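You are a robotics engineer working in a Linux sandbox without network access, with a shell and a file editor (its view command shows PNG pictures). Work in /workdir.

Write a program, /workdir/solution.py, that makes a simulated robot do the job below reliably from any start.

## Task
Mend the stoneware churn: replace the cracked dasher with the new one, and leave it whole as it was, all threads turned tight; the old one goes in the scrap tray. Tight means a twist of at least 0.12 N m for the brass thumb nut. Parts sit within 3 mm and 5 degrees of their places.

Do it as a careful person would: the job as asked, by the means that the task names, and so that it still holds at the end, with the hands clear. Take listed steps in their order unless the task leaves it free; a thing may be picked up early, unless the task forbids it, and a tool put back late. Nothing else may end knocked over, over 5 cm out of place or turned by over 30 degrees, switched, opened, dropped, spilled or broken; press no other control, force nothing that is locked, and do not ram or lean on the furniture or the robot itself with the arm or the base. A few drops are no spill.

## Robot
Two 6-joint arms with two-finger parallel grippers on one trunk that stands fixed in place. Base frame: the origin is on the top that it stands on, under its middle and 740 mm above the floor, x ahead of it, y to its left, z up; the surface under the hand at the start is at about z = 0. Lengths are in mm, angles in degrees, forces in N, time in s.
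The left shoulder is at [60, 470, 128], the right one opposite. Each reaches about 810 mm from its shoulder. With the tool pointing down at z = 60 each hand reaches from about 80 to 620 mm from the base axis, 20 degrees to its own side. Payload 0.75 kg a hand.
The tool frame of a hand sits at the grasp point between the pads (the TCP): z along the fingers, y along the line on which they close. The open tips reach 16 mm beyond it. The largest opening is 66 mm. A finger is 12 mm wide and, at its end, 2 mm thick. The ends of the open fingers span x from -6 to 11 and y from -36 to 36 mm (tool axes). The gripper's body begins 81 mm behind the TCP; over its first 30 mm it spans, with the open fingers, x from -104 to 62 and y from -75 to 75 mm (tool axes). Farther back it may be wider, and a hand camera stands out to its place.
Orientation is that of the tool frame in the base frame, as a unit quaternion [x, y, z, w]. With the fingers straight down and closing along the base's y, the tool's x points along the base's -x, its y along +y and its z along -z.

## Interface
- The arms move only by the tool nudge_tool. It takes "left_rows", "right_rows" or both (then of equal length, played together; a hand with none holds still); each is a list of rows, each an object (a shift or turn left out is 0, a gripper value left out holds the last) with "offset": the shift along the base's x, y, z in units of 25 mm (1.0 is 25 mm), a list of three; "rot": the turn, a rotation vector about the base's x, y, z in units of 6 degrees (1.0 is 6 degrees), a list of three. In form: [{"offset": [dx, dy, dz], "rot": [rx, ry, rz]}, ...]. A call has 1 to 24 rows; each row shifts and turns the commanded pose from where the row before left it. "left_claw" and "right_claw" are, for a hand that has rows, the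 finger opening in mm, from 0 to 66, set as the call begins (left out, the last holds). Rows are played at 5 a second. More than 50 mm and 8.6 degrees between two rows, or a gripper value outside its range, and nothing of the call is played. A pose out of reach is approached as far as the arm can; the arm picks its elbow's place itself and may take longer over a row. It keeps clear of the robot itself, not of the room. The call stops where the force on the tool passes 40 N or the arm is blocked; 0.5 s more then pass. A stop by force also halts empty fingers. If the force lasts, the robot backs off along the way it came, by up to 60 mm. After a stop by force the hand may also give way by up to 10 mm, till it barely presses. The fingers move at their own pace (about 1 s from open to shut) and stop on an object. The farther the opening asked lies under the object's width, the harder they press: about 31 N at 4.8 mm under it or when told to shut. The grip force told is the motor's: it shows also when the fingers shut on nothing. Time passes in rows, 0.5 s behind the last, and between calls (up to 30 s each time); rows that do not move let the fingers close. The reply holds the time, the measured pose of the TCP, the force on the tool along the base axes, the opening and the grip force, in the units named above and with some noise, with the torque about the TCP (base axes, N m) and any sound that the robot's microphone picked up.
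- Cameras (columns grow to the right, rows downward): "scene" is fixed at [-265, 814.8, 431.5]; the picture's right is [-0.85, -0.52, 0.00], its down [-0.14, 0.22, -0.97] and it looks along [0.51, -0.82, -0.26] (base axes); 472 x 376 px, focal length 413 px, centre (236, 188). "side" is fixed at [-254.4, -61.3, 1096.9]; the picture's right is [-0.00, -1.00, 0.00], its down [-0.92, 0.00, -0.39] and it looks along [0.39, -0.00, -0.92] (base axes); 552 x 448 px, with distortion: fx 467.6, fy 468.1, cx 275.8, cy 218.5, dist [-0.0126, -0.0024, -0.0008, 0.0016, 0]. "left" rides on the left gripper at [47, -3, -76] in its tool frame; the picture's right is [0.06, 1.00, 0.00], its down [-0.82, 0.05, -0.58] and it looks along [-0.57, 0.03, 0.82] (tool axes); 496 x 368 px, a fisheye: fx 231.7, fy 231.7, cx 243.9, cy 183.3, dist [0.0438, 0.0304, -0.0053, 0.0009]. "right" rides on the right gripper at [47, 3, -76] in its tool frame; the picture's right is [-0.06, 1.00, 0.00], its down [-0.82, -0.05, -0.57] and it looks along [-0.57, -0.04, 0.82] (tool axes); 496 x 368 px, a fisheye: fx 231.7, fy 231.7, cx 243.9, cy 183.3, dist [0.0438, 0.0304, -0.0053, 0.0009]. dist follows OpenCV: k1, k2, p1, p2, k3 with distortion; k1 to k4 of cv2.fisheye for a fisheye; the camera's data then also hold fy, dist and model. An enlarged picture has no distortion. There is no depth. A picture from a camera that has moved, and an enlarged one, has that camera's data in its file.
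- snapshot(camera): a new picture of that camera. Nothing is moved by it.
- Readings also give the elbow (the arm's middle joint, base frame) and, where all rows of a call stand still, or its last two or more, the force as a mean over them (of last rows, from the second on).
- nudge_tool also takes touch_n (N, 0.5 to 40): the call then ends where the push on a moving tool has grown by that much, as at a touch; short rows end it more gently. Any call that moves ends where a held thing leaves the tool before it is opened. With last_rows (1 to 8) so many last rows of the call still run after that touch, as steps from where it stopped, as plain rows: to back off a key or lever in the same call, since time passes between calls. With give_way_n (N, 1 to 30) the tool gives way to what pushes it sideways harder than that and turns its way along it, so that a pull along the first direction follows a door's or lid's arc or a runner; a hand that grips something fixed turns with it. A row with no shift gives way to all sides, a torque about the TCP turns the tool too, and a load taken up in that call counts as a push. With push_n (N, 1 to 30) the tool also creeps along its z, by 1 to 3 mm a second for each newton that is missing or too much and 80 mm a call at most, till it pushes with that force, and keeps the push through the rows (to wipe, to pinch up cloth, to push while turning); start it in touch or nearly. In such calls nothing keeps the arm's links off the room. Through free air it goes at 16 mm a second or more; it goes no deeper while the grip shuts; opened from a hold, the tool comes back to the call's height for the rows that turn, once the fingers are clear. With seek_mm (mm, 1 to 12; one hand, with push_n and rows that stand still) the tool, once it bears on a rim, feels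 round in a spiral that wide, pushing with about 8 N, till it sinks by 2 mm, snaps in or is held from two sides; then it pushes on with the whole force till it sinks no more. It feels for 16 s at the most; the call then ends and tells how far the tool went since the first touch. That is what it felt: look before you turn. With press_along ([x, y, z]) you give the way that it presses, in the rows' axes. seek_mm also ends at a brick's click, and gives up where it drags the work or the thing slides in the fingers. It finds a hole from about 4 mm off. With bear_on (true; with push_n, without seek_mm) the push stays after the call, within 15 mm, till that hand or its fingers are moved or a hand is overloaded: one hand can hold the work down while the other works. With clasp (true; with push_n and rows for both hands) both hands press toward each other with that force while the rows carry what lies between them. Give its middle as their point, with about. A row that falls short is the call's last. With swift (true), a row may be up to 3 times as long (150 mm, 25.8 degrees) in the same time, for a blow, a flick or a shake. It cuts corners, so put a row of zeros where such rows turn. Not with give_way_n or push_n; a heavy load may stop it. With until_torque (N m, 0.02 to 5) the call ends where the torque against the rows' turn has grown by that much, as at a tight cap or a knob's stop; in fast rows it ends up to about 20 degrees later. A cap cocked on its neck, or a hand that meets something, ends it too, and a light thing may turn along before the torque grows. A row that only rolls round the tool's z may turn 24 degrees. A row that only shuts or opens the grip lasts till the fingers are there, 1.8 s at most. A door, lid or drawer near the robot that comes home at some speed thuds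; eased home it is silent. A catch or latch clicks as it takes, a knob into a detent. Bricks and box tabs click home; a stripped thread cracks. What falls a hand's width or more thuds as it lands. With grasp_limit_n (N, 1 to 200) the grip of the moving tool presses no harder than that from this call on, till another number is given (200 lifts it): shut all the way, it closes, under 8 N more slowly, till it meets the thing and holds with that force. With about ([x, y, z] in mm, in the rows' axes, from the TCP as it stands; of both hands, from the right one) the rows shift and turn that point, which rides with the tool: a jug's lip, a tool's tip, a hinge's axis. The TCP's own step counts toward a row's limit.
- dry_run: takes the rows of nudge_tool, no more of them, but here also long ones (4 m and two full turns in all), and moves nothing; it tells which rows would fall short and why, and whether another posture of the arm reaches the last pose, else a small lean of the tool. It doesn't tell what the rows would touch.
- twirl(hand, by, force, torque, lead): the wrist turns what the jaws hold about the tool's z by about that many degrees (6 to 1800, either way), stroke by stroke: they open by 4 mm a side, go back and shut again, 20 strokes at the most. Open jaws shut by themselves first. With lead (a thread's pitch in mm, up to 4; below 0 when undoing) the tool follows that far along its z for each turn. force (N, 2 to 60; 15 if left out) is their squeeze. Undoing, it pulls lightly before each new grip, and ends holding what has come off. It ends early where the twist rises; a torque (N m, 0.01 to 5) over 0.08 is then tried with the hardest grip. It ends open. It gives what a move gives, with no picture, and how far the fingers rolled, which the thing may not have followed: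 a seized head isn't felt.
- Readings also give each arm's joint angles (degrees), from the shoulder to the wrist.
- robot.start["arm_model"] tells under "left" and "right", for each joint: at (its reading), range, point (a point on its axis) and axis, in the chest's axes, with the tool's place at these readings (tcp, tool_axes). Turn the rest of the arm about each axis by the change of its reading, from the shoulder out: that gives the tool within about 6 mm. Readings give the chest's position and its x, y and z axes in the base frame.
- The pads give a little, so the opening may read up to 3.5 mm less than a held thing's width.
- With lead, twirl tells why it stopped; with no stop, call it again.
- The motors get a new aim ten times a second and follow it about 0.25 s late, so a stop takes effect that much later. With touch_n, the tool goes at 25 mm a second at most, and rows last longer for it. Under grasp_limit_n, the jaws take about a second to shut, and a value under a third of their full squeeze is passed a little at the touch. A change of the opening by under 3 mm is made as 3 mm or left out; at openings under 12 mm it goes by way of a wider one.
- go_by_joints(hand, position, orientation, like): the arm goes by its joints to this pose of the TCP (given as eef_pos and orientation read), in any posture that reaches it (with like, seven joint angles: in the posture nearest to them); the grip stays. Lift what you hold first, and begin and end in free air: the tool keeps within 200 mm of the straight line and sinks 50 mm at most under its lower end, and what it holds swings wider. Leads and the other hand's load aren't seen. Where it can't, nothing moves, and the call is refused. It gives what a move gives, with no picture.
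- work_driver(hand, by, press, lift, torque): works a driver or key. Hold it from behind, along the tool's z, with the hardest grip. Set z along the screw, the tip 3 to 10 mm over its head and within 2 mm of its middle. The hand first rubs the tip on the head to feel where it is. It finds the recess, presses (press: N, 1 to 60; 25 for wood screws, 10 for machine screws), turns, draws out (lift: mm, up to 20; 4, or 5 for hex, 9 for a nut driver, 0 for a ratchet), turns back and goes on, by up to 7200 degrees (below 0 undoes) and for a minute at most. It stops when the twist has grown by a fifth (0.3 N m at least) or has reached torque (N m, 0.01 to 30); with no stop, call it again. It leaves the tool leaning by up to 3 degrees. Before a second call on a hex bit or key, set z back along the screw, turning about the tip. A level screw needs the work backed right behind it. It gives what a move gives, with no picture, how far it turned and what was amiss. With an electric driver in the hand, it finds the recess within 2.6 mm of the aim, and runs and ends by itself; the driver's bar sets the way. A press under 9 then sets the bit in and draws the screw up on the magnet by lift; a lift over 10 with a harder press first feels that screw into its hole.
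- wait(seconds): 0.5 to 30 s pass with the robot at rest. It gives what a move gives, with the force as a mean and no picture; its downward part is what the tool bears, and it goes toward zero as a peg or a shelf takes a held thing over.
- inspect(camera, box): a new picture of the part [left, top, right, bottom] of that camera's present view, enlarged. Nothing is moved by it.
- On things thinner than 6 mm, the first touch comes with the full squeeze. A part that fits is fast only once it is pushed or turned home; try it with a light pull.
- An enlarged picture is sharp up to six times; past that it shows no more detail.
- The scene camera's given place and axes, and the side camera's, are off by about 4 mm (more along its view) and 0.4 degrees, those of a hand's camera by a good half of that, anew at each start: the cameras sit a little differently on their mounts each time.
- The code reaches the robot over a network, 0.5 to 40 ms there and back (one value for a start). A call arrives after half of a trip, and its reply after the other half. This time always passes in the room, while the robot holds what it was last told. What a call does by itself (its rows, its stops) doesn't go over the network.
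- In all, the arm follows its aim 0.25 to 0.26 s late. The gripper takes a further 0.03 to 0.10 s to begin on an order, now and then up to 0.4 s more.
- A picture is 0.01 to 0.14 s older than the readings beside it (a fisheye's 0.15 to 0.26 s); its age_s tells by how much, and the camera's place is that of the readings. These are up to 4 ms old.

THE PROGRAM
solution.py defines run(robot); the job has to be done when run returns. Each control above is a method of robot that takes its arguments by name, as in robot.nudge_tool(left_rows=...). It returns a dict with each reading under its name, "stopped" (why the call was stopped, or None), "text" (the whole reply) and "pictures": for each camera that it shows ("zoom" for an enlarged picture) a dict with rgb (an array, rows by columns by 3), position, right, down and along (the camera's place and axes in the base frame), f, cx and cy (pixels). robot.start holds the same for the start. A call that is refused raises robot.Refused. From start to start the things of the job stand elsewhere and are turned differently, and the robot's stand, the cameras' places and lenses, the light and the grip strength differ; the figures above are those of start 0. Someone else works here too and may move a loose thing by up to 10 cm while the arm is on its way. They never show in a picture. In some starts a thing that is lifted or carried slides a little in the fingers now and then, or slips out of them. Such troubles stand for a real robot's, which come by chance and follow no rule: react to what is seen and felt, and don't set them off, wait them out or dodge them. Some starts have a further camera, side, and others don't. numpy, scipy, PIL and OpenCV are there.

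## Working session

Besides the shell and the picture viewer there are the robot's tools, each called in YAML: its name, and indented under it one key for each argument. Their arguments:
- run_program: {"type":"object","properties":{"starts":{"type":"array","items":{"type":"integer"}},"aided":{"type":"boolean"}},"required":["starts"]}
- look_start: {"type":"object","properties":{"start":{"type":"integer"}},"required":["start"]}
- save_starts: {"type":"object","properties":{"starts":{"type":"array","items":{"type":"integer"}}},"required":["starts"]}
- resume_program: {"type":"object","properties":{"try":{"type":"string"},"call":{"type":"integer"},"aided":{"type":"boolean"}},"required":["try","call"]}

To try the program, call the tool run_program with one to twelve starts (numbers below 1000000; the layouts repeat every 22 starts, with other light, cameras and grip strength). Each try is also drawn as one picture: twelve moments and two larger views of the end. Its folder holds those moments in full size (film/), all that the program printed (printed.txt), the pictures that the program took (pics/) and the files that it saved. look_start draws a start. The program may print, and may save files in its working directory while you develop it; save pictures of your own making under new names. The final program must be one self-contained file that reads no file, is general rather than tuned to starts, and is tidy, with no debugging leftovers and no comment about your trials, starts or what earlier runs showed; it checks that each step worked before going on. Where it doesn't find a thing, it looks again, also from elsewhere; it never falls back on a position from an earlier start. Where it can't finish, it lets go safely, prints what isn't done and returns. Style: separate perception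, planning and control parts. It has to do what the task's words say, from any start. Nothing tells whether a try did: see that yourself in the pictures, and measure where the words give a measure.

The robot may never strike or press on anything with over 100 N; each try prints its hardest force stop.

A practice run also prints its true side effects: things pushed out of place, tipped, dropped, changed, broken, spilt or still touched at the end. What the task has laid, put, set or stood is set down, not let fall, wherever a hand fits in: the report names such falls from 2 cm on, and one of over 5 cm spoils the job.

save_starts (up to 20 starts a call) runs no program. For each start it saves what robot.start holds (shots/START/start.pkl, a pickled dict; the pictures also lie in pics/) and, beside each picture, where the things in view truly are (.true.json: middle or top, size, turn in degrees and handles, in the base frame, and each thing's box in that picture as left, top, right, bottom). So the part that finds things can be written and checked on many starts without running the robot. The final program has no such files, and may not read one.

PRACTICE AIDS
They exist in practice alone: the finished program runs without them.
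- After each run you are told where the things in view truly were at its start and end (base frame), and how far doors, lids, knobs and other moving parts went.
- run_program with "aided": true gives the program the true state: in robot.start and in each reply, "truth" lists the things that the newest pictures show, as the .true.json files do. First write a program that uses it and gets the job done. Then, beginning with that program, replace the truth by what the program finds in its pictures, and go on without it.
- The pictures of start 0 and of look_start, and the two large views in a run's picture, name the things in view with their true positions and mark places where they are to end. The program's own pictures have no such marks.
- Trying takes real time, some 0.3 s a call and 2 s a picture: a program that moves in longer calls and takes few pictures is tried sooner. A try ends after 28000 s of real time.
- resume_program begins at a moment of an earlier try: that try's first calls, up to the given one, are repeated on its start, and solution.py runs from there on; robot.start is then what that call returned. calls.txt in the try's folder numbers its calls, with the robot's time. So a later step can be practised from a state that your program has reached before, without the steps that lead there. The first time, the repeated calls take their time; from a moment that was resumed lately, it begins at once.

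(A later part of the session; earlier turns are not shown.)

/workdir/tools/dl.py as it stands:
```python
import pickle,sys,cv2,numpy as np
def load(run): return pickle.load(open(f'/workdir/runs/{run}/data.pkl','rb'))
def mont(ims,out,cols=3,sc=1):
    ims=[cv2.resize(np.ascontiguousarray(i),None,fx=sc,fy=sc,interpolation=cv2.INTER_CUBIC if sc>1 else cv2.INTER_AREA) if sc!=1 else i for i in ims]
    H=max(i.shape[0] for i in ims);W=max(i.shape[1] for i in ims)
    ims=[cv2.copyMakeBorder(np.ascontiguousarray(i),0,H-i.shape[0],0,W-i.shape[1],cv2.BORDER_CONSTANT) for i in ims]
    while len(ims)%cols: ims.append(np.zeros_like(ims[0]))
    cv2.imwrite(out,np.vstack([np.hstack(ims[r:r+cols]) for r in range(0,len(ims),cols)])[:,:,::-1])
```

View /workdir/view/a.png

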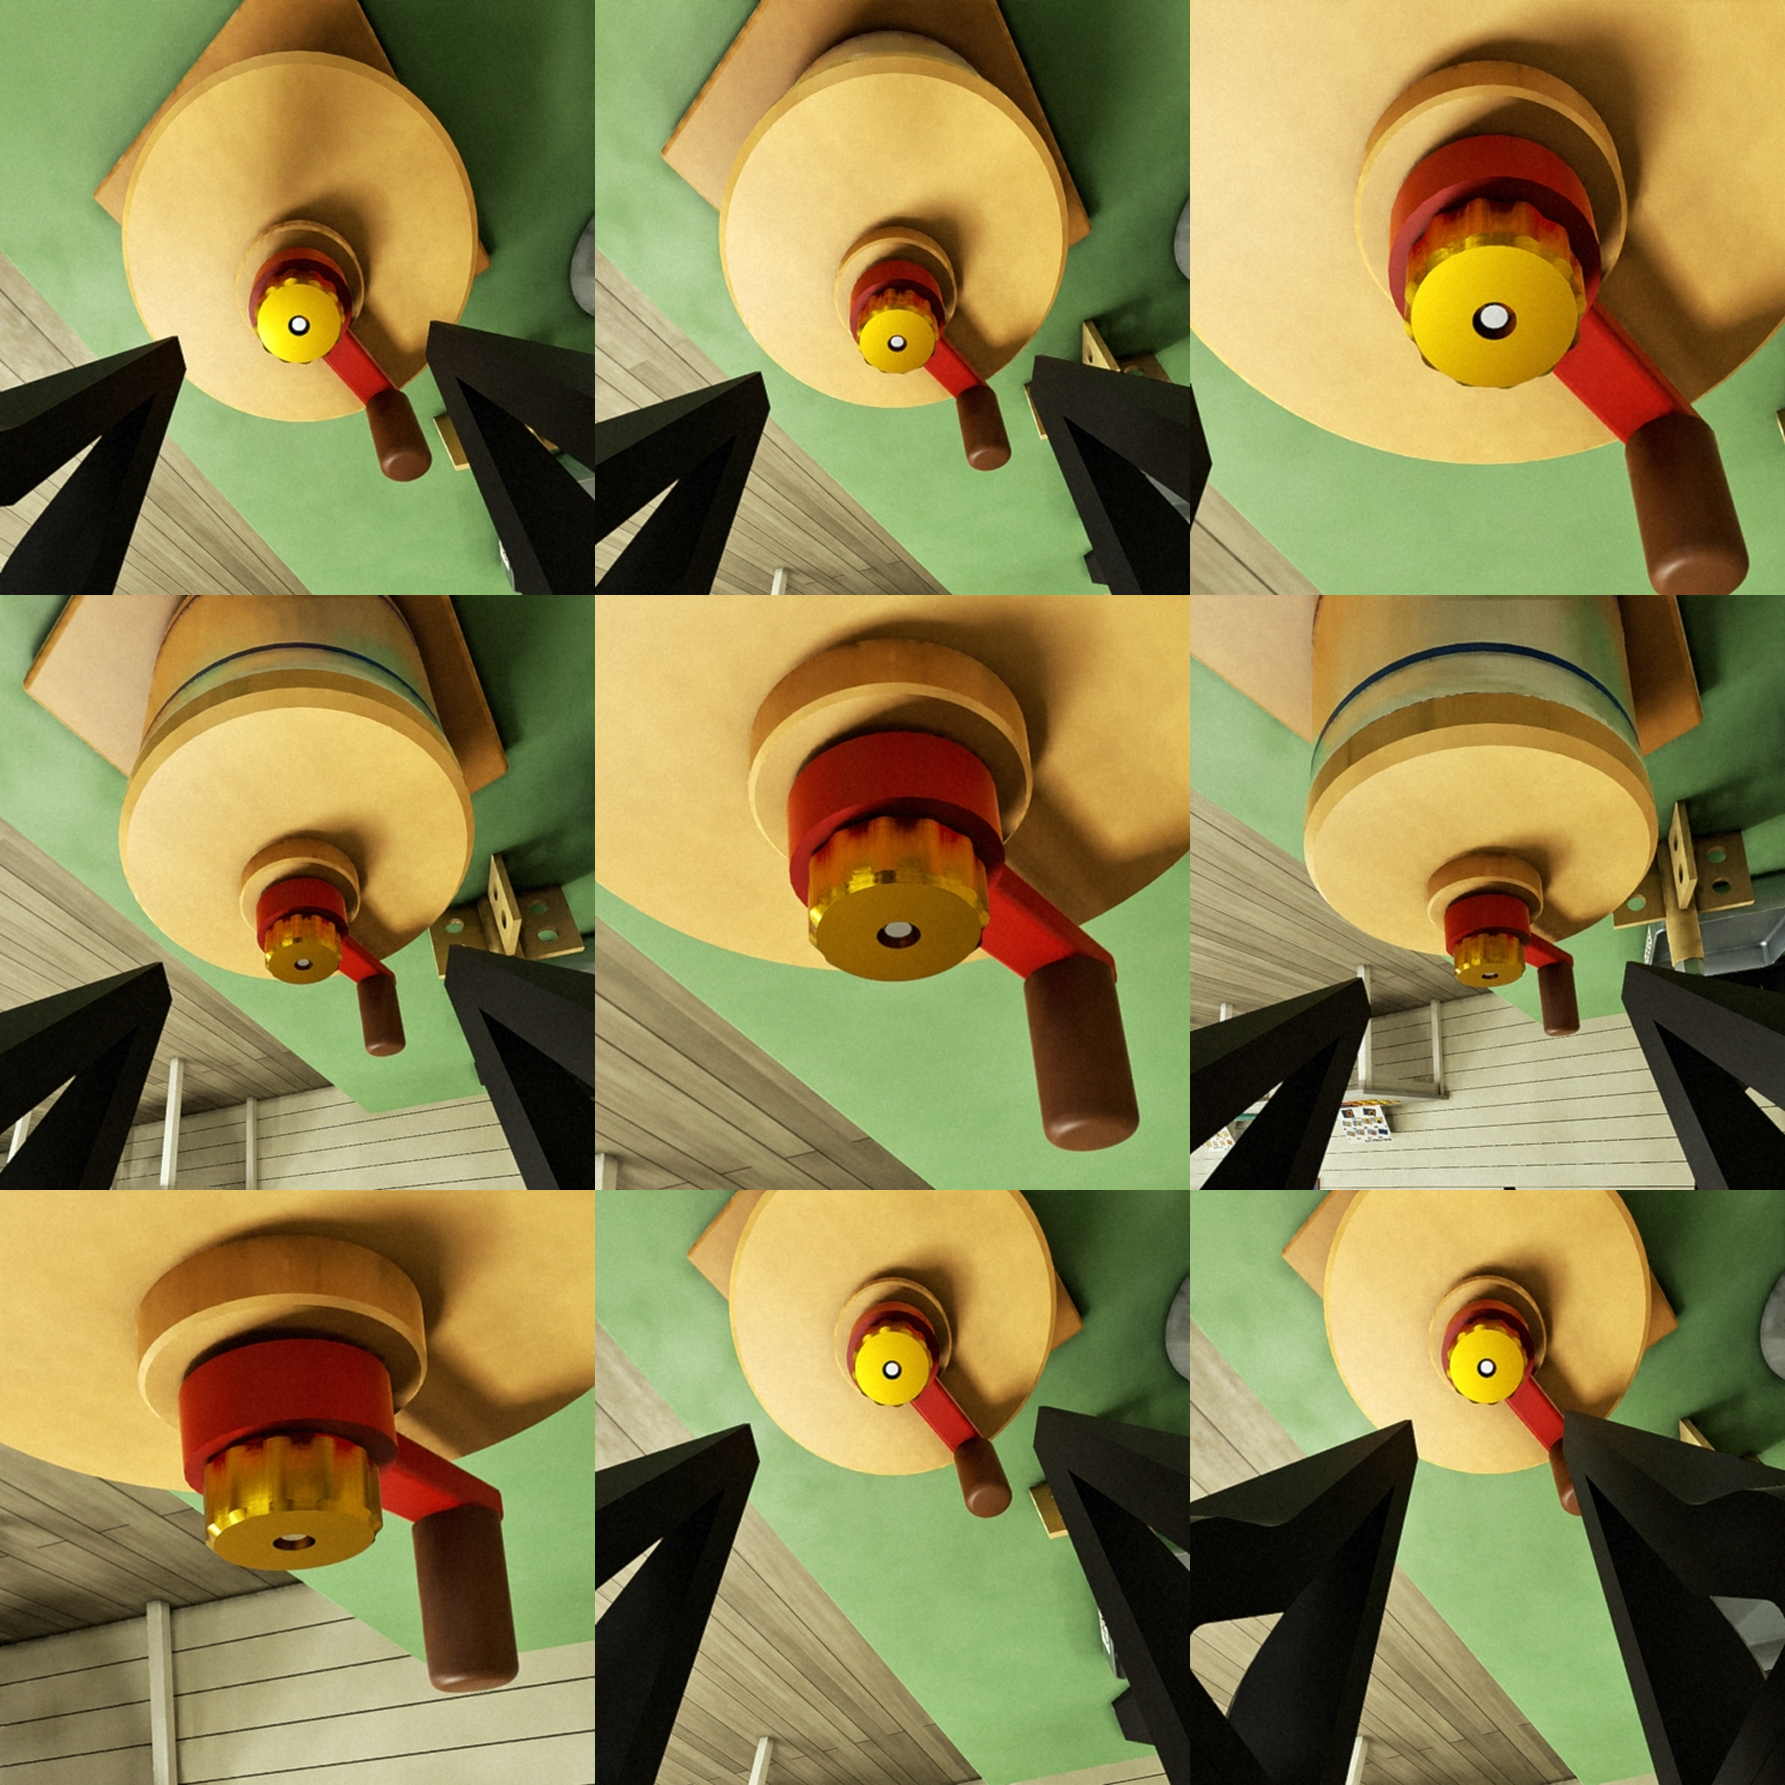

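```bash
cd /workdir; cat > dev/vis.py <<'E'
import numpy as np, cv2
from scipy.spatial.transform import Rotation
np.set_printoptions(precision=2,suppress=True,linewidth=200)

def frame(p=(0, 0, 0), R=np.eye(3)):
    T = np.eye(4)
    T[:3, :3], T[:3, 3] = R, p
    return T

def turn(rotvec):
    return Rotation.from_rotvec(np.asarray(rotvec, float), degrees=True).as_matrix()

def upright(x, y, z=0.0, yaw=0.0):
    return frame((x, y, z), turn((0, 0, yaw)))

def inv(T):
    return frame(-T[:3, :3].T @ T[:3, 3], T[:3, :3].T)

def apply(T, P):
    return np.asarray(P, float) @ T[:3, :3].T + T[:3, 3]

def exp6(d):
    return frame(d[:3], turn(d[3:]))

def log6(T):
    return np.r_[T[:3, 3], Rotation.from_matrix(T[:3, :3]).as_rotvec(degrees=True)]

def unit(v):
    v = np.asarray(v, float)
    return v / (np.linalg.norm(v, axis=-1, keepdims=True) + 1e-12)

class View:
    def __init__(self, pic):
        self.rgb = np.asarray(pic["rgb"])
        self.h, self.w = self.rgb.shape[:2]
        axes = np.array([pic["right"], pic["down"], pic["along"]], float).T
        self.T = frame(pic["position"], Rotation.from_matrix(axes).as_matrix())
        self.f = np.array([pic["f"], pic.get("fy", pic["f"])], float)
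        self.c = np.array([pic["cx"], pic["cy"]], float) - 0.5
        self.model, self.dist = pic.get("model"), pic.get("dist")
        self.smooth = cv2.GaussianBlur(self.rgb.astype(np.float32), (0, 0), 0.7)

    def pixels(self, P):
        if self.model == "fisheye":
            r = np.hypot(P[..., 0], P[..., 1]) + 1e-9
            t = np.minimum(np.arctan2(r, P[..., 2]), 1.6)
            k, t2 = self.dist, t * t
            t = t * (1 + t2 * (k[0] + t2 * (k[1] + t2 * (k[2] + t2 * k[3]))))
            return P[..., :2] * (t / r)[..., None] * self.f + self.c
        n = P[..., :2] / np.maximum(P[..., 2:], 1e-3)
        if self.model == "radial":
            r2 = np.minimum((n * n).sum(-1, keepdims=True), 2.0)
            n = n * (1 + r2 * (self.dist[0] + r2 * self.dist[1]))
        return n * self.f + self.c

    def inside(self, uv, margin=0):
        return ((uv[..., 0] >= margin) & (uv[..., 0] <= self.w - 1 - margin)
                & (uv[..., 1] >= margin) & (uv[..., 1] <= self.h - 1 - margin))

    def sample(self, uv):
        uv = uv.astype(np.float32)
        return cv2.remap(self.smooth, uv[..., 0], uv[..., 1], cv2.INTER_LINEAR, borderMode=cv2.BORDER_REPLICATE)

class Shape:
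    """edges: rows of point, tangent, normal 1, normal 2, width 1, width 2, weight"""
    def __init__(self):
        self.edges = np.zeros((0, 15))
        self.tubes = np.zeros((0, 8))
        self.solids = []

    def _edge(self, P, t, n1, n2, w1, w2, weight):
        cols = [np.broadcast_to(a, P.shape) for a in (P, t, n1, n2)] + [np.broadcast_to([w1, w2, weight], P.shape)]
        self.edges = np.vstack([self.edges, np.hstack(cols)])

    def lathe(self, profile, at=(0, 0), n=48, nt=4, weights=None, solid=True):
        """profile runs from bottom, outwards, up and inwards"""
        pr = np.array(profile, float)
        a = (np.arange(n) + 0.5) * 2 * np.pi / n
        out = np.c_[np.cos(a), np.sin(a), np.zeros(n)]
        tan, up, mid = np.c_[-out[:, 1], out[:, 0], np.zeros(n)], np.array([0, 0, 1.0]), np.r_[at, 0.0]
        seg = np.diff(pr, axis=0)
        length = np.linalg.norm(seg, axis=1)
        normals = [(s[1] * out - s[0] * up) / l for s, l in zip(seg, length)]
        for i in range(1, len(pr) - 1):
            w = 1 if weights is None else weights[i - 1]
            if w:
                self._edge(mid + pr[i, 0] * out + pr[i, 1] * up, tan, normals[i - 1], normals[i], length[i - 1], length[i], w)
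        for (r0, z0), (r1, z1) in zip(pr, pr[1:]):
            if z1 - z0 > 1e-6:
                if abs(r1 - r0) < 1e-6 and nt:
                    self.tubes = np.vstack([self.tubes] + [[*at, r0, z0 + (z1 - z0) * (k + 0.5) / nt, s, 1, 0, 0] for k in range(nt) for s in (-1, 1)])
                if solid:
                    b = np.arange(24) * np.pi / 12
                    N = unit(np.c_[np.cos(b) * (z1 - z0), np.sin(b) * (z1 - z0), np.full(24, r0 - r1)])
                    on = mid + np.c_[np.cos(b) * r0, np.sin(b) * r0, np.full(24, z0)] * [0.99, 0.99, 1]
                    self.solids.append(np.vstack([np.c_[N, (N * on).sum(1)], [0, 0, 1, z1], [0, 0, -1, -z0]]))
        return self

    def prism(self, polygon, z0, z1, n=6, nv=2, top=1, bottom=1, side=1, sides=None):
        """polygon counter-clockwise"""
        V = np.c_[np.array(polygon, float), np.zeros(len(polygon))]
        E = np.roll(V, -1, 0) - V
        L = np.linalg.norm(E, axis=1)
        N, up = np.c_[E[:, 1], -E[:, 0], np.zeros(len(V))] / L[:, None], np.array([0, 0, 1.0])
        for i in range(len(V)):
            m = n if np.isscalar(n) else n[i]
            k = ((np.arange(m) + 0.5) / max(m, 1))[:, None]
            for z, s, w in ((z1, 1, top), (z0, -1, bottom)):
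                if w and m:
                    self._edge(V[i] + k * E[i] + z * up, E[i] / L[i], N[i], s * up, z1 - z0, L[i - 1], w)
            mv = nv if np.isscalar(nv) else nv[i]
            if side and mv:
                k = ((np.arange(mv) + 0.5) / mv)[:, None]
                self._edge(V[i] + (z0 + k * (z1 - z0)) * up, up, N[i - 1], N[i], L[i - 1], L[i], side)
        self.solids.append(np.vstack([np.c_[N, (N * V).sum(1)], [0, 0, 1, z1], [0, 0, -1, -z0]]))
        return self

    def add(self, other, T=np.eye(4)):
        e = other.edges.copy()
        e[:, :3] = apply(T, e[:, :3])
        for k in (3, 6, 9):
            e[:, k:k + 3] = e[:, k:k + 3] @ T[:3, :3].T
        self.edges = np.vstack([self.edges, e])
        t = other.tubes.copy()
        if len(t):
            q = apply(T, t[:, [0, 1, 3]])
            t[:, [0, 1, 3]] = q
        self.tubes = np.vstack([self.tubes, t])
        self.solids += [moved(s, T) for s in other.solids]
        return self

    def outline(self, eye, focal):
        """all edge samples as seen from eye: point, tangent, weight (0 = not usable), is silhouette"""
        e = self.edges
        ray = eye - e[:, :3]
        dist = np.linalg.norm(ray, axis=1)
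        c1, c2 = (ray * e[:, 6:9]).sum(1) / dist, (ray * e[:, 9:12]).sum(1) / dist
        rim = c1 * c2 < 0
        crease = np.minimum(c1 * e[:, 12], c2 * e[:, 13]) * focal / dist > 3
        P, t, w = e[:, :3], e[:, 3:6], e[:, 14] * (rim + 0.5 * crease)
        u = self.tubes
        d = eye[:2] - u[:, :2]
        D = np.maximum(np.linalg.norm(d, axis=1), 1e-6)
        a = np.arctan2(d[:, 1], d[:, 0]) + u[:, 4] * np.arccos(np.clip(u[:, 2] / D, 0, 1))
        Q = np.c_[u[:, :2] + u[:, 2:3] * np.c_[np.cos(a), np.sin(a)], u[:, 3]]
        return (np.vstack([P, Q]), np.vstack([t, np.tile([0, 0, 1.0], (len(u), 1))]),
                np.r_[w, u[:, 5] * (D > 1.3 * u[:, 2])], np.r_[rim, np.ones(len(u), bool)])

def moved(solid, T):
    N = solid[:, :3] @ T[:3, :3].T
    return np.c_[N, solid[:, 3] + N @ T[:3, 3]]

def hidden(P, eye, solids, grow=0.0):
    out = np.zeros(len(P), bool)
    for s in solids:
        gap = s[:, 3] + grow - P @ s[:, :3].T
        rate = (eye - P) @ s[:, :3].T
        t = gap / np.where(np.abs(rate) < 1e-9, 1e-9, rate)
        enter = np.where(rate < -1e-9, t, 0).max(1)
        leave = np.where(rate >= -1e-9, t, 1).min(1)
        out |= np.maximum(enter, 0) < np.minimum(leave, 1)
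    return out

def visible(view, shape, T, blockers=(), all_=False):
    """T: shape in camera frame; blockers: solids in camera frame"""
    eye = inv(T)[:3, 3]
    P, t, w, rim = shape.outline(eye, view.f[0])
    Pc = apply(T, P)
    uv = view.pixels(Pc)
    ok = (w > 0) & view.inside(uv, 3) & (Pc[:, 2] > 5)
    i = np.flatnonzero(ok)
    ok[i] = ~(hidden(P[i], eye, shape.solids, -0.15) | hidden(Pc[i], np.zeros(3), blockers))
    d = view.pixels(apply(T, P + 0.5 * t)) - uv
    n = unit(np.c_[-d[:, 1], d[:, 0]])
    if all_: return P, uv, n, w, ok
    return P[ok], uv[ok], n[ok], w[ok]

def find_edges(view, uv, n, reach):
    s = np.arange(-reach - 1, reach + 1.01, 0.5)
    t = np.c_[n[:, 1], -n[:, 0]]
    line = uv[:, None] + s[None, :, None] * n[:, None]
    prof = sum(view.sample(line + k * t[:, None]) for k in (-1.5, 0, 1.5)) / 3
    g = np.linalg.norm(prof[:, 2:] - prof[:, :-2], axis=2)
    s = s[1:-1]
    peak = (g[:, 1:-1] >= g[:, :-2]) & (g[:, 1:-1] > g[:, 2:])
    score = peak * np.sqrt(g[:, 1:-1]) * np.exp(-0.5 * (s[1:-1] / (0.7 * reach)) ** 2)
    k = score.argmax(1) + 1
    i = np.arange(len(uv))
    a, b, c = g[i, k - 1], g[i, k], g[i, k + 1]
    off = s[k] + 0.25 * (a - c) / np.minimum(a - 2 * b + c, -1e-6)
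    strength = b * (score.max(1) > 0)
    return np.where(strength > 0, off, 0), strength

def fit(view, shape, T0, sigma, blockers=(), reaches=(10, 7, 5, 3, 2, 2), prior=None):
    T = T0.copy()
    prior = T0 if prior is None else prior
    info0 = np.diag(1 / np.asarray(sigma, float) ** 2)
    for reach in reaches:
        P, uv, n, w = visible(view, shape, T, blockers)
        if len(P) < 8:
            return T, 0.0, info0
        off, strength = find_edges(view, uv, n, reach)
        goal = uv + off[:, None] * n
        w0 = w * np.clip((strength - 3) / 12, 0, 1)
        for it in range(4):
            r = ((view.pixels(apply(T, P)) - goal) * n).sum(1)
            J = np.stack([((view.pixels(apply(T @ exp6(0.01 * e), P)) - goal) * n).sum(1) - r for e in np.eye(6)], 1) / 0.01
            c = max(0.5, reach / 3 / (1 + it / 2))
            k = w0 / (1 + (r / c) ** 2) ** 1.5 / 1.0
            H = (J.T * k) @ J + info0
            T = T @ exp6(-np.linalg.solve(H, (J.T * k) @ r + info0 @ log6(inv(prior) @ T)))
    good = (np.abs(r) < 1.0) & (strength > 5)
    return T, (w * good).sum() / w.sum(), H

def draw(view, items, sc=2, blockers=()):
    im = cv2.resize(view.rgb, None, fx=sc, fy=sc, interpolation=cv2.INTER_CUBIC)
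    for shape, T in items:
        P, uv, n, w = visible(view, shape, T, blockers)
        if not len(P): continue
        off, st = find_edges(view, uv, n, 2)
        for q, o, s in zip(uv, off, st):
            cv2.circle(im, tuple(np.round(((q + .5) * sc - .5) * 8).astype(int)), 10, (0, 0, 255) if abs(o) < 1 and s > 5 else (255, 0, 255), -1, cv2.LINE_AA, 3)
    return im

def rect(x0, x1, y0, y1):
    return [(x0, y0), (x1, y0), (x1, y1), (x0, y1)]
E
cat > dev/geo1.py <<'E'
import sys;sys.path[:0]=['/workdir/tools','/workdir/dev']
from dl import *
from vis import *
G=dict(bx=90,by=80,bz=12,bzb=10.5,lr=66,lz0=108,lz1=116,lz2=118,lr2=64,br=22,bz1=127,bz2=128,br2=21,hr=16.5,hz0=129,hz1=142,nr=12.3,nz=154,nh=3,kx=56,kr=7.5,kz0=140,kz1=169,aw=6,az1=140,az0=134,ax=63,cr=64)
def model(g,crank=True):
    s=Shape()
    s.prism(rect(-g['bx'],g['bx'],-g['by'],g['by']),0,g['bzb'],n=14,side=0,bottom=0)
    s.lathe([(0,12),(g['cr'],12),(g['cr'],108),(0,108)],weights=[0,0],nt=0)
    s.lathe([(0,g['lz0']),(g['lr'],g['lz0']),(g['lr'],g['lz1']),(g['lr2'],g['lz2']),(22,g['lz2'])],n=90,nt=0)
    s.lathe([(30,g['lz2']),(g['br'],g['lz2']),(g['br'],g['bz1']),(g['br2'],g['bz2']),(11,g['bz2'])],n=40,nt=0,weights=[0.5,1,1])
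    s.lathe([(0,142),(13,142),(13,g['nz']-1),(g['nr'],g['nz']),(g['nh'],g['nz']),(g['nh'],150)],n=32,nt=0,weights=[0,0,1,0.5])
    c=Shape()
    c.lathe([(0,g['hz0']),(g['hr'],g['hz0']),(g['hr'],g['hz1']),(8,g['hz1'])],n=36,nt=3)
    c.prism(rect(14,g['ax'],-g['aw'],g['aw']),g['az0'],g['az1'],n=[8,2,8,0],side=0)
    c.lathe([(0,g['kz0']),(g['kr'],g['kz0']),(g['kr'],g['kz1']),(0,g['kz1'])],at=(g['kx'],0),weights=[0,0],nt=5)
    s.add(c,frame((0,0,135))@frame(R=turn((0,g.get('ct',3),g.get('cy',0))))@frame((g.get('cdx',0),0,-135)))
    return s
def dark_blockers(op):
    return []
if __name__=='__main__':
    ims=[]
    for run in ('006_start0','006_start9','006_start15'):
        d=load(run);ch=[t for t in d['start']['truth'] if t['name']=='stoneware churn'][0]
        W=upright(*ch['centre'][:2],0,ch['yaw'])
        for i in (0,29):
            v=View(d['log'][i]['pic'])
            ims.append(draw(v,[(model(G),inv(v.T)@W)],1))
    mont(ims,'view/a.png',3)
E
python3 dev/geo1.py
```

```text
(no output)
```

View /workdir/view/a.png

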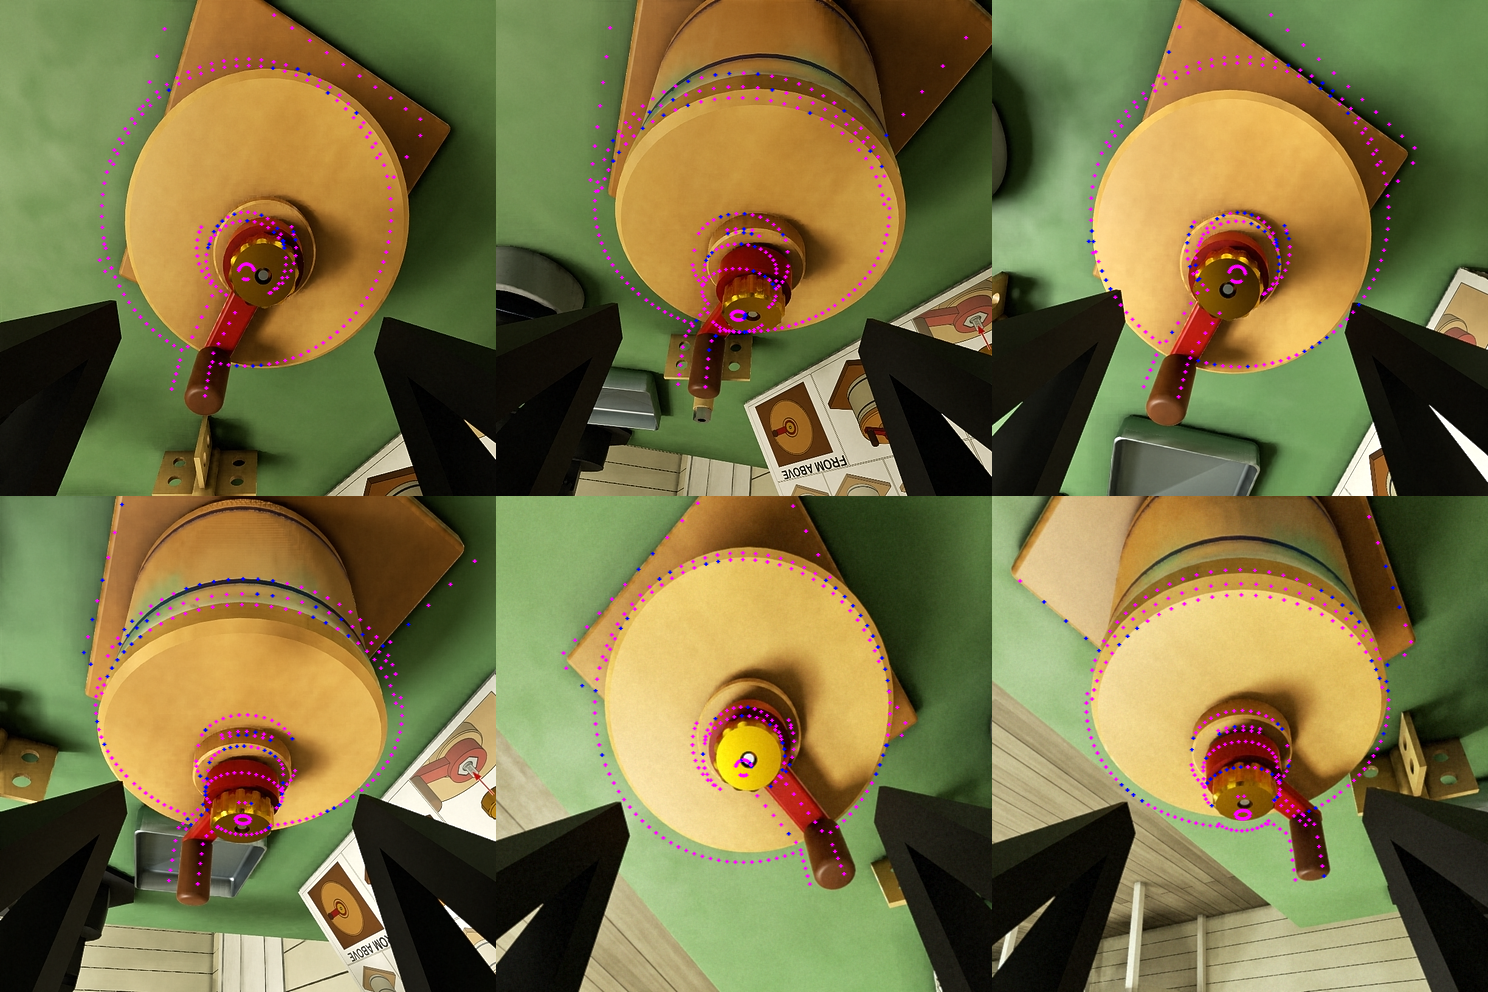

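```bash
cd /workdir; cat > dev/ba.py <<'E'
import sys;sys.path[:0]=['/workdir/tools','/workdir/dev']
from dl import *
from vis import *
def fingers_rough(hand,op):
    """rough blockers in camera frame"""
    sg=1 if hand=='left' else -1
    Rc=Rotation.from_matrix(np.array([[0.06*sg,1,0],[-0.82,0.05*sg,-0.575],[-0.57,0.035*sg,0.82]]).T).as_matrix()
    Tc=inv(frame((47,-3*sg,-76),Rc))
    out=[]
    from scipy.spatial import ConvexHull
    for s in (-1,1):
        V=[(x,s*(op/2+y),21) for x in(-11,15) for y in(-4,8)]+[(x,s*(op/2+y),-50) for x in(-25,28) for y in(-4,40)]
        e=ConvexHull(np.array(V,float)).equations
        out.append(moved(np.c_[e[:,:3],-e[:,3]],Tc))
    return out
def bundle(obs,model,G,free,reaches=(4,3,2,2),sig=None,verbose=True):
    """obs: list of dict(view,T,block[,key])"""
    G=dict(G)
    for reach in reaches:
        Hs=np.eye(len(free))*1e-1;gs=np.zeros(len(free));keep=[];allr=[]
        cache={}
        for o in obs:
            key=o.get('key')
            if key not in cache:
                mk=(lambda g:model(g,key)) if key is not None else model
                cache[key]=(mk(G),[mk({**G,k:G[k]+0.02}) for k in free])
            m,ms=cache[key]
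            v=o['view'];sg=o.get('sigma',[20,20,20,5,5,5])
            o['T'],o['q'],_=fit(v,m,o['T'],sg,o['block'],(reach,reach),prior=o.get('prior'))
            T=o['T'];eye=inv(T)[:3,3]
            P,uv,n,w,ok=visible(v,m,T,o['block'],True)
            P,uv,n,w=P[ok],uv[ok],n[ok],w[ok]
            off,st=find_edges(v,uv,n,reach);r=-off
            k=w*np.clip((st-3)/12,0,1)/(1+(r/max(.5,reach/4))**2)**1.5
            J=np.stack([((v.pixels(apply(T@exp6(.01*e),P))-uv)*n).sum(1) for e in np.eye(6)],1)/.01
            K=np.stack([((v.pixels(apply(T,mm.outline(eye,v.f[0])[0][ok]))-uv)*n).sum(1) for mm in ms],1)/.02
            A=(J.T*k)@J+np.diag(1/np.array(sg,float)**2);B=(J.T*k)@K
            Hs+=(K.T*k)@K-B.T@np.linalg.solve(A,B);gs+=(K.T*k)@r-B.T@np.linalg.solve(A,(J.T*k)@r)
            allr+=list(r[st>8])
        d=-np.linalg.solve(Hs,gs)
        for k,x in zip(free,d):G[k]+=x
        if verbose:print(reach,'med',np.median(np.abs(allr)).round(3),'q',np.mean([o['q'] for o in obs]).round(3),'step',np.abs(d).max().round(2))
    sd=np.sqrt(np.diag(np.linalg.inv(Hs)))
    if verbose:print(' '.join(f'{k}={G[k]:.2f}({s:.2f})' for k,s in zip(free,sd)))
    return G
E
cat > dev/geo2.py <<'E'
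from ba import *
from geo1 import G,model
G.update(lr=64,lr2=61.5,lz1=115.5,cr=63,ct=3,cy=0,cdx=0,kx=56)
obs=[]
for run in ('006_start0','006_start9','006_start15'):
    d=load(run);ch=[t for t in d['start']['truth'] if t['name']=='stoneware churn'][0]
    W=upright(*ch['centre'][:2],0,ch['yaw']);corr=np.eye(4)
    for i,l in enumerate(d['log'][:34]):
        v=View(l['pic']);b=fingers_rough(d['hand'],66)
        best=None
        T0=inv(v.T)@W@upright(0,0,120)
        m=Shape().add(model(G),upright(0,0,-120))
        for start in ([T0,inv(v.T)@corr@W@upright(0,0,120)]):
            T,q,_=fit(v,m,start,[15,15,15,4,4,4],b,(30,22,15,10,7,5,3,2) )
            if best is None or q>best[1]:best=(T,q)
        T=best[0]@upright(0,0,-120)
        corr=v.T@T@inv(W)
        obs.append(dict(view=v,T=T,block=b,q=best[1],run=run,i=i,W=W))
print(np.array([o['q'] for o in obs]))
free=[k for k in G if k not in('bx','nz','cr','kz0','kz1','bz')]
G=bundle(obs,model,G,free,(5,5,4,3,3,2,2,2))
print(np.array([o['q'] for o in obs]))
pickle.dump((G,[{k:o[k] for k in('T','q','run','i','W')} for o in obs]),open('/workdir/dev/geo2.pkl','wb'))
mont([draw(o['view'],[(model(G),o['T'])],2,o['block']) for o in (obs[0],obs[34+30],obs[68+31],obs[68+28])],'/workdir/view/a.png',2,0.9)
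E
cd dev; time python3 geo2.py
```

```text
[0.77 0.8  0.77 0.81 0.76 0.81 0.8  0.78 0.76 0.79 0.8  0.82 0.8  0.77 0.78 0.78 0.74 0.75 0.8  0.77 0.78 0.79 0.77 0.77 0.79 0.8  0.76 0.74 0.65 0.69 0.64 0.67 0.59 0.79 0.42 0.81 0.77 0.79 0.82
 0.8  0.77 0.76 0.79 0.82 0.81 0.82 0.82 0.77 0.78 0.76 0.78 0.75 0.79 0.78 0.79 0.73 0.75 0.73 0.74 0.78 0.75 0.7  0.62 0.67 0.61 0.62 0.6  0.78 0.78 0.71 0.74 0.76 0.75 0.77 0.73 0.79 0.78 0.84
 0.81 0.79 0.84 0.8  0.77 0.73 0.74 0.76 0.77 0.77 0.8  0.75 0.75 0.77 0.79 0.76 0.75 0.73 0.54 0.66 0.59 0.65 0.56 0.77]
5 med 0.502 q 0.72 step 3.32
5 med 0.238 q 0.789 step 1.45
4 med 0.157 q 0.831 step 0.87
3 med 0.126 q 0.869 step 0.34
3 med 0.111 q 0.88 step 0.24
2 med 0.102 q 0.901 step 0.38
2 med 0.094 q 0.907 step 0.37
2 med 0.093 q 0.913 step 0.37
by=80.05(0.04) bzb=15.13(0.17) lr=65.96(0.05) lz0=103.93(0.16) lz1=114.82(0.05) lz2=117.81(0.05) lr2=62.93(0.05) br=23.02(0.03) bz1=126.82(0.05) bz2=127.80(0.06) br2=21.98(0.04) hr=16.94(0.02) hz0=129.14(0.08) hz1=141.36(0.04) nr=12.50(0.03) nh=3.30(0.02) kx=56.29(0.09) kr=8.79(0.02) aw=6.59(0.03) az1=136.71(0.15) az0=133.44(0.22) ax=63.00(3.16) ct=2.76(0.11) cy=-0.05(0.03) cdx=0.33(0.02)
[0.93 0.94 0.94 0.93 0.94 0.89 0.94 0.92 0.99 0.94 0.9  0.92 0.95 0.92 0.93 0.93 0.93 0.93 0.92 0.97 0.93 0.94 0.93 0.93 0.95 0.92 0.91 0.91 0.91 0.91 0.79 0.83 0.72 0.93 0.48 0.91 0.91 0.95 0.94
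 0.93 0.91 0.97 0.98 0.96 0.93 0.94 0.96 0.94 0.96 0.93 0.97 0.93 0.96 0.94 0.94 0.93 0.96 0.91 0.94 0.94 0.94 0.89 0.84 0.89 0.75 0.81 0.73 0.94 0.97 0.95 0.9  0.9  0.9  0.91 0.93 0.96 0.95 0.94
 0.93 0.91 0.94 0.96 0.96 0.95 0.97 0.97 0.95 0.95 0.97 0.94 0.95 0.93 0.97 0.94 0.95 0.93 0.82 0.59 0.78 0.84 0.76 0.95]
real	0m20.089s
user	0m19.757s
sys	0m0.524s
```

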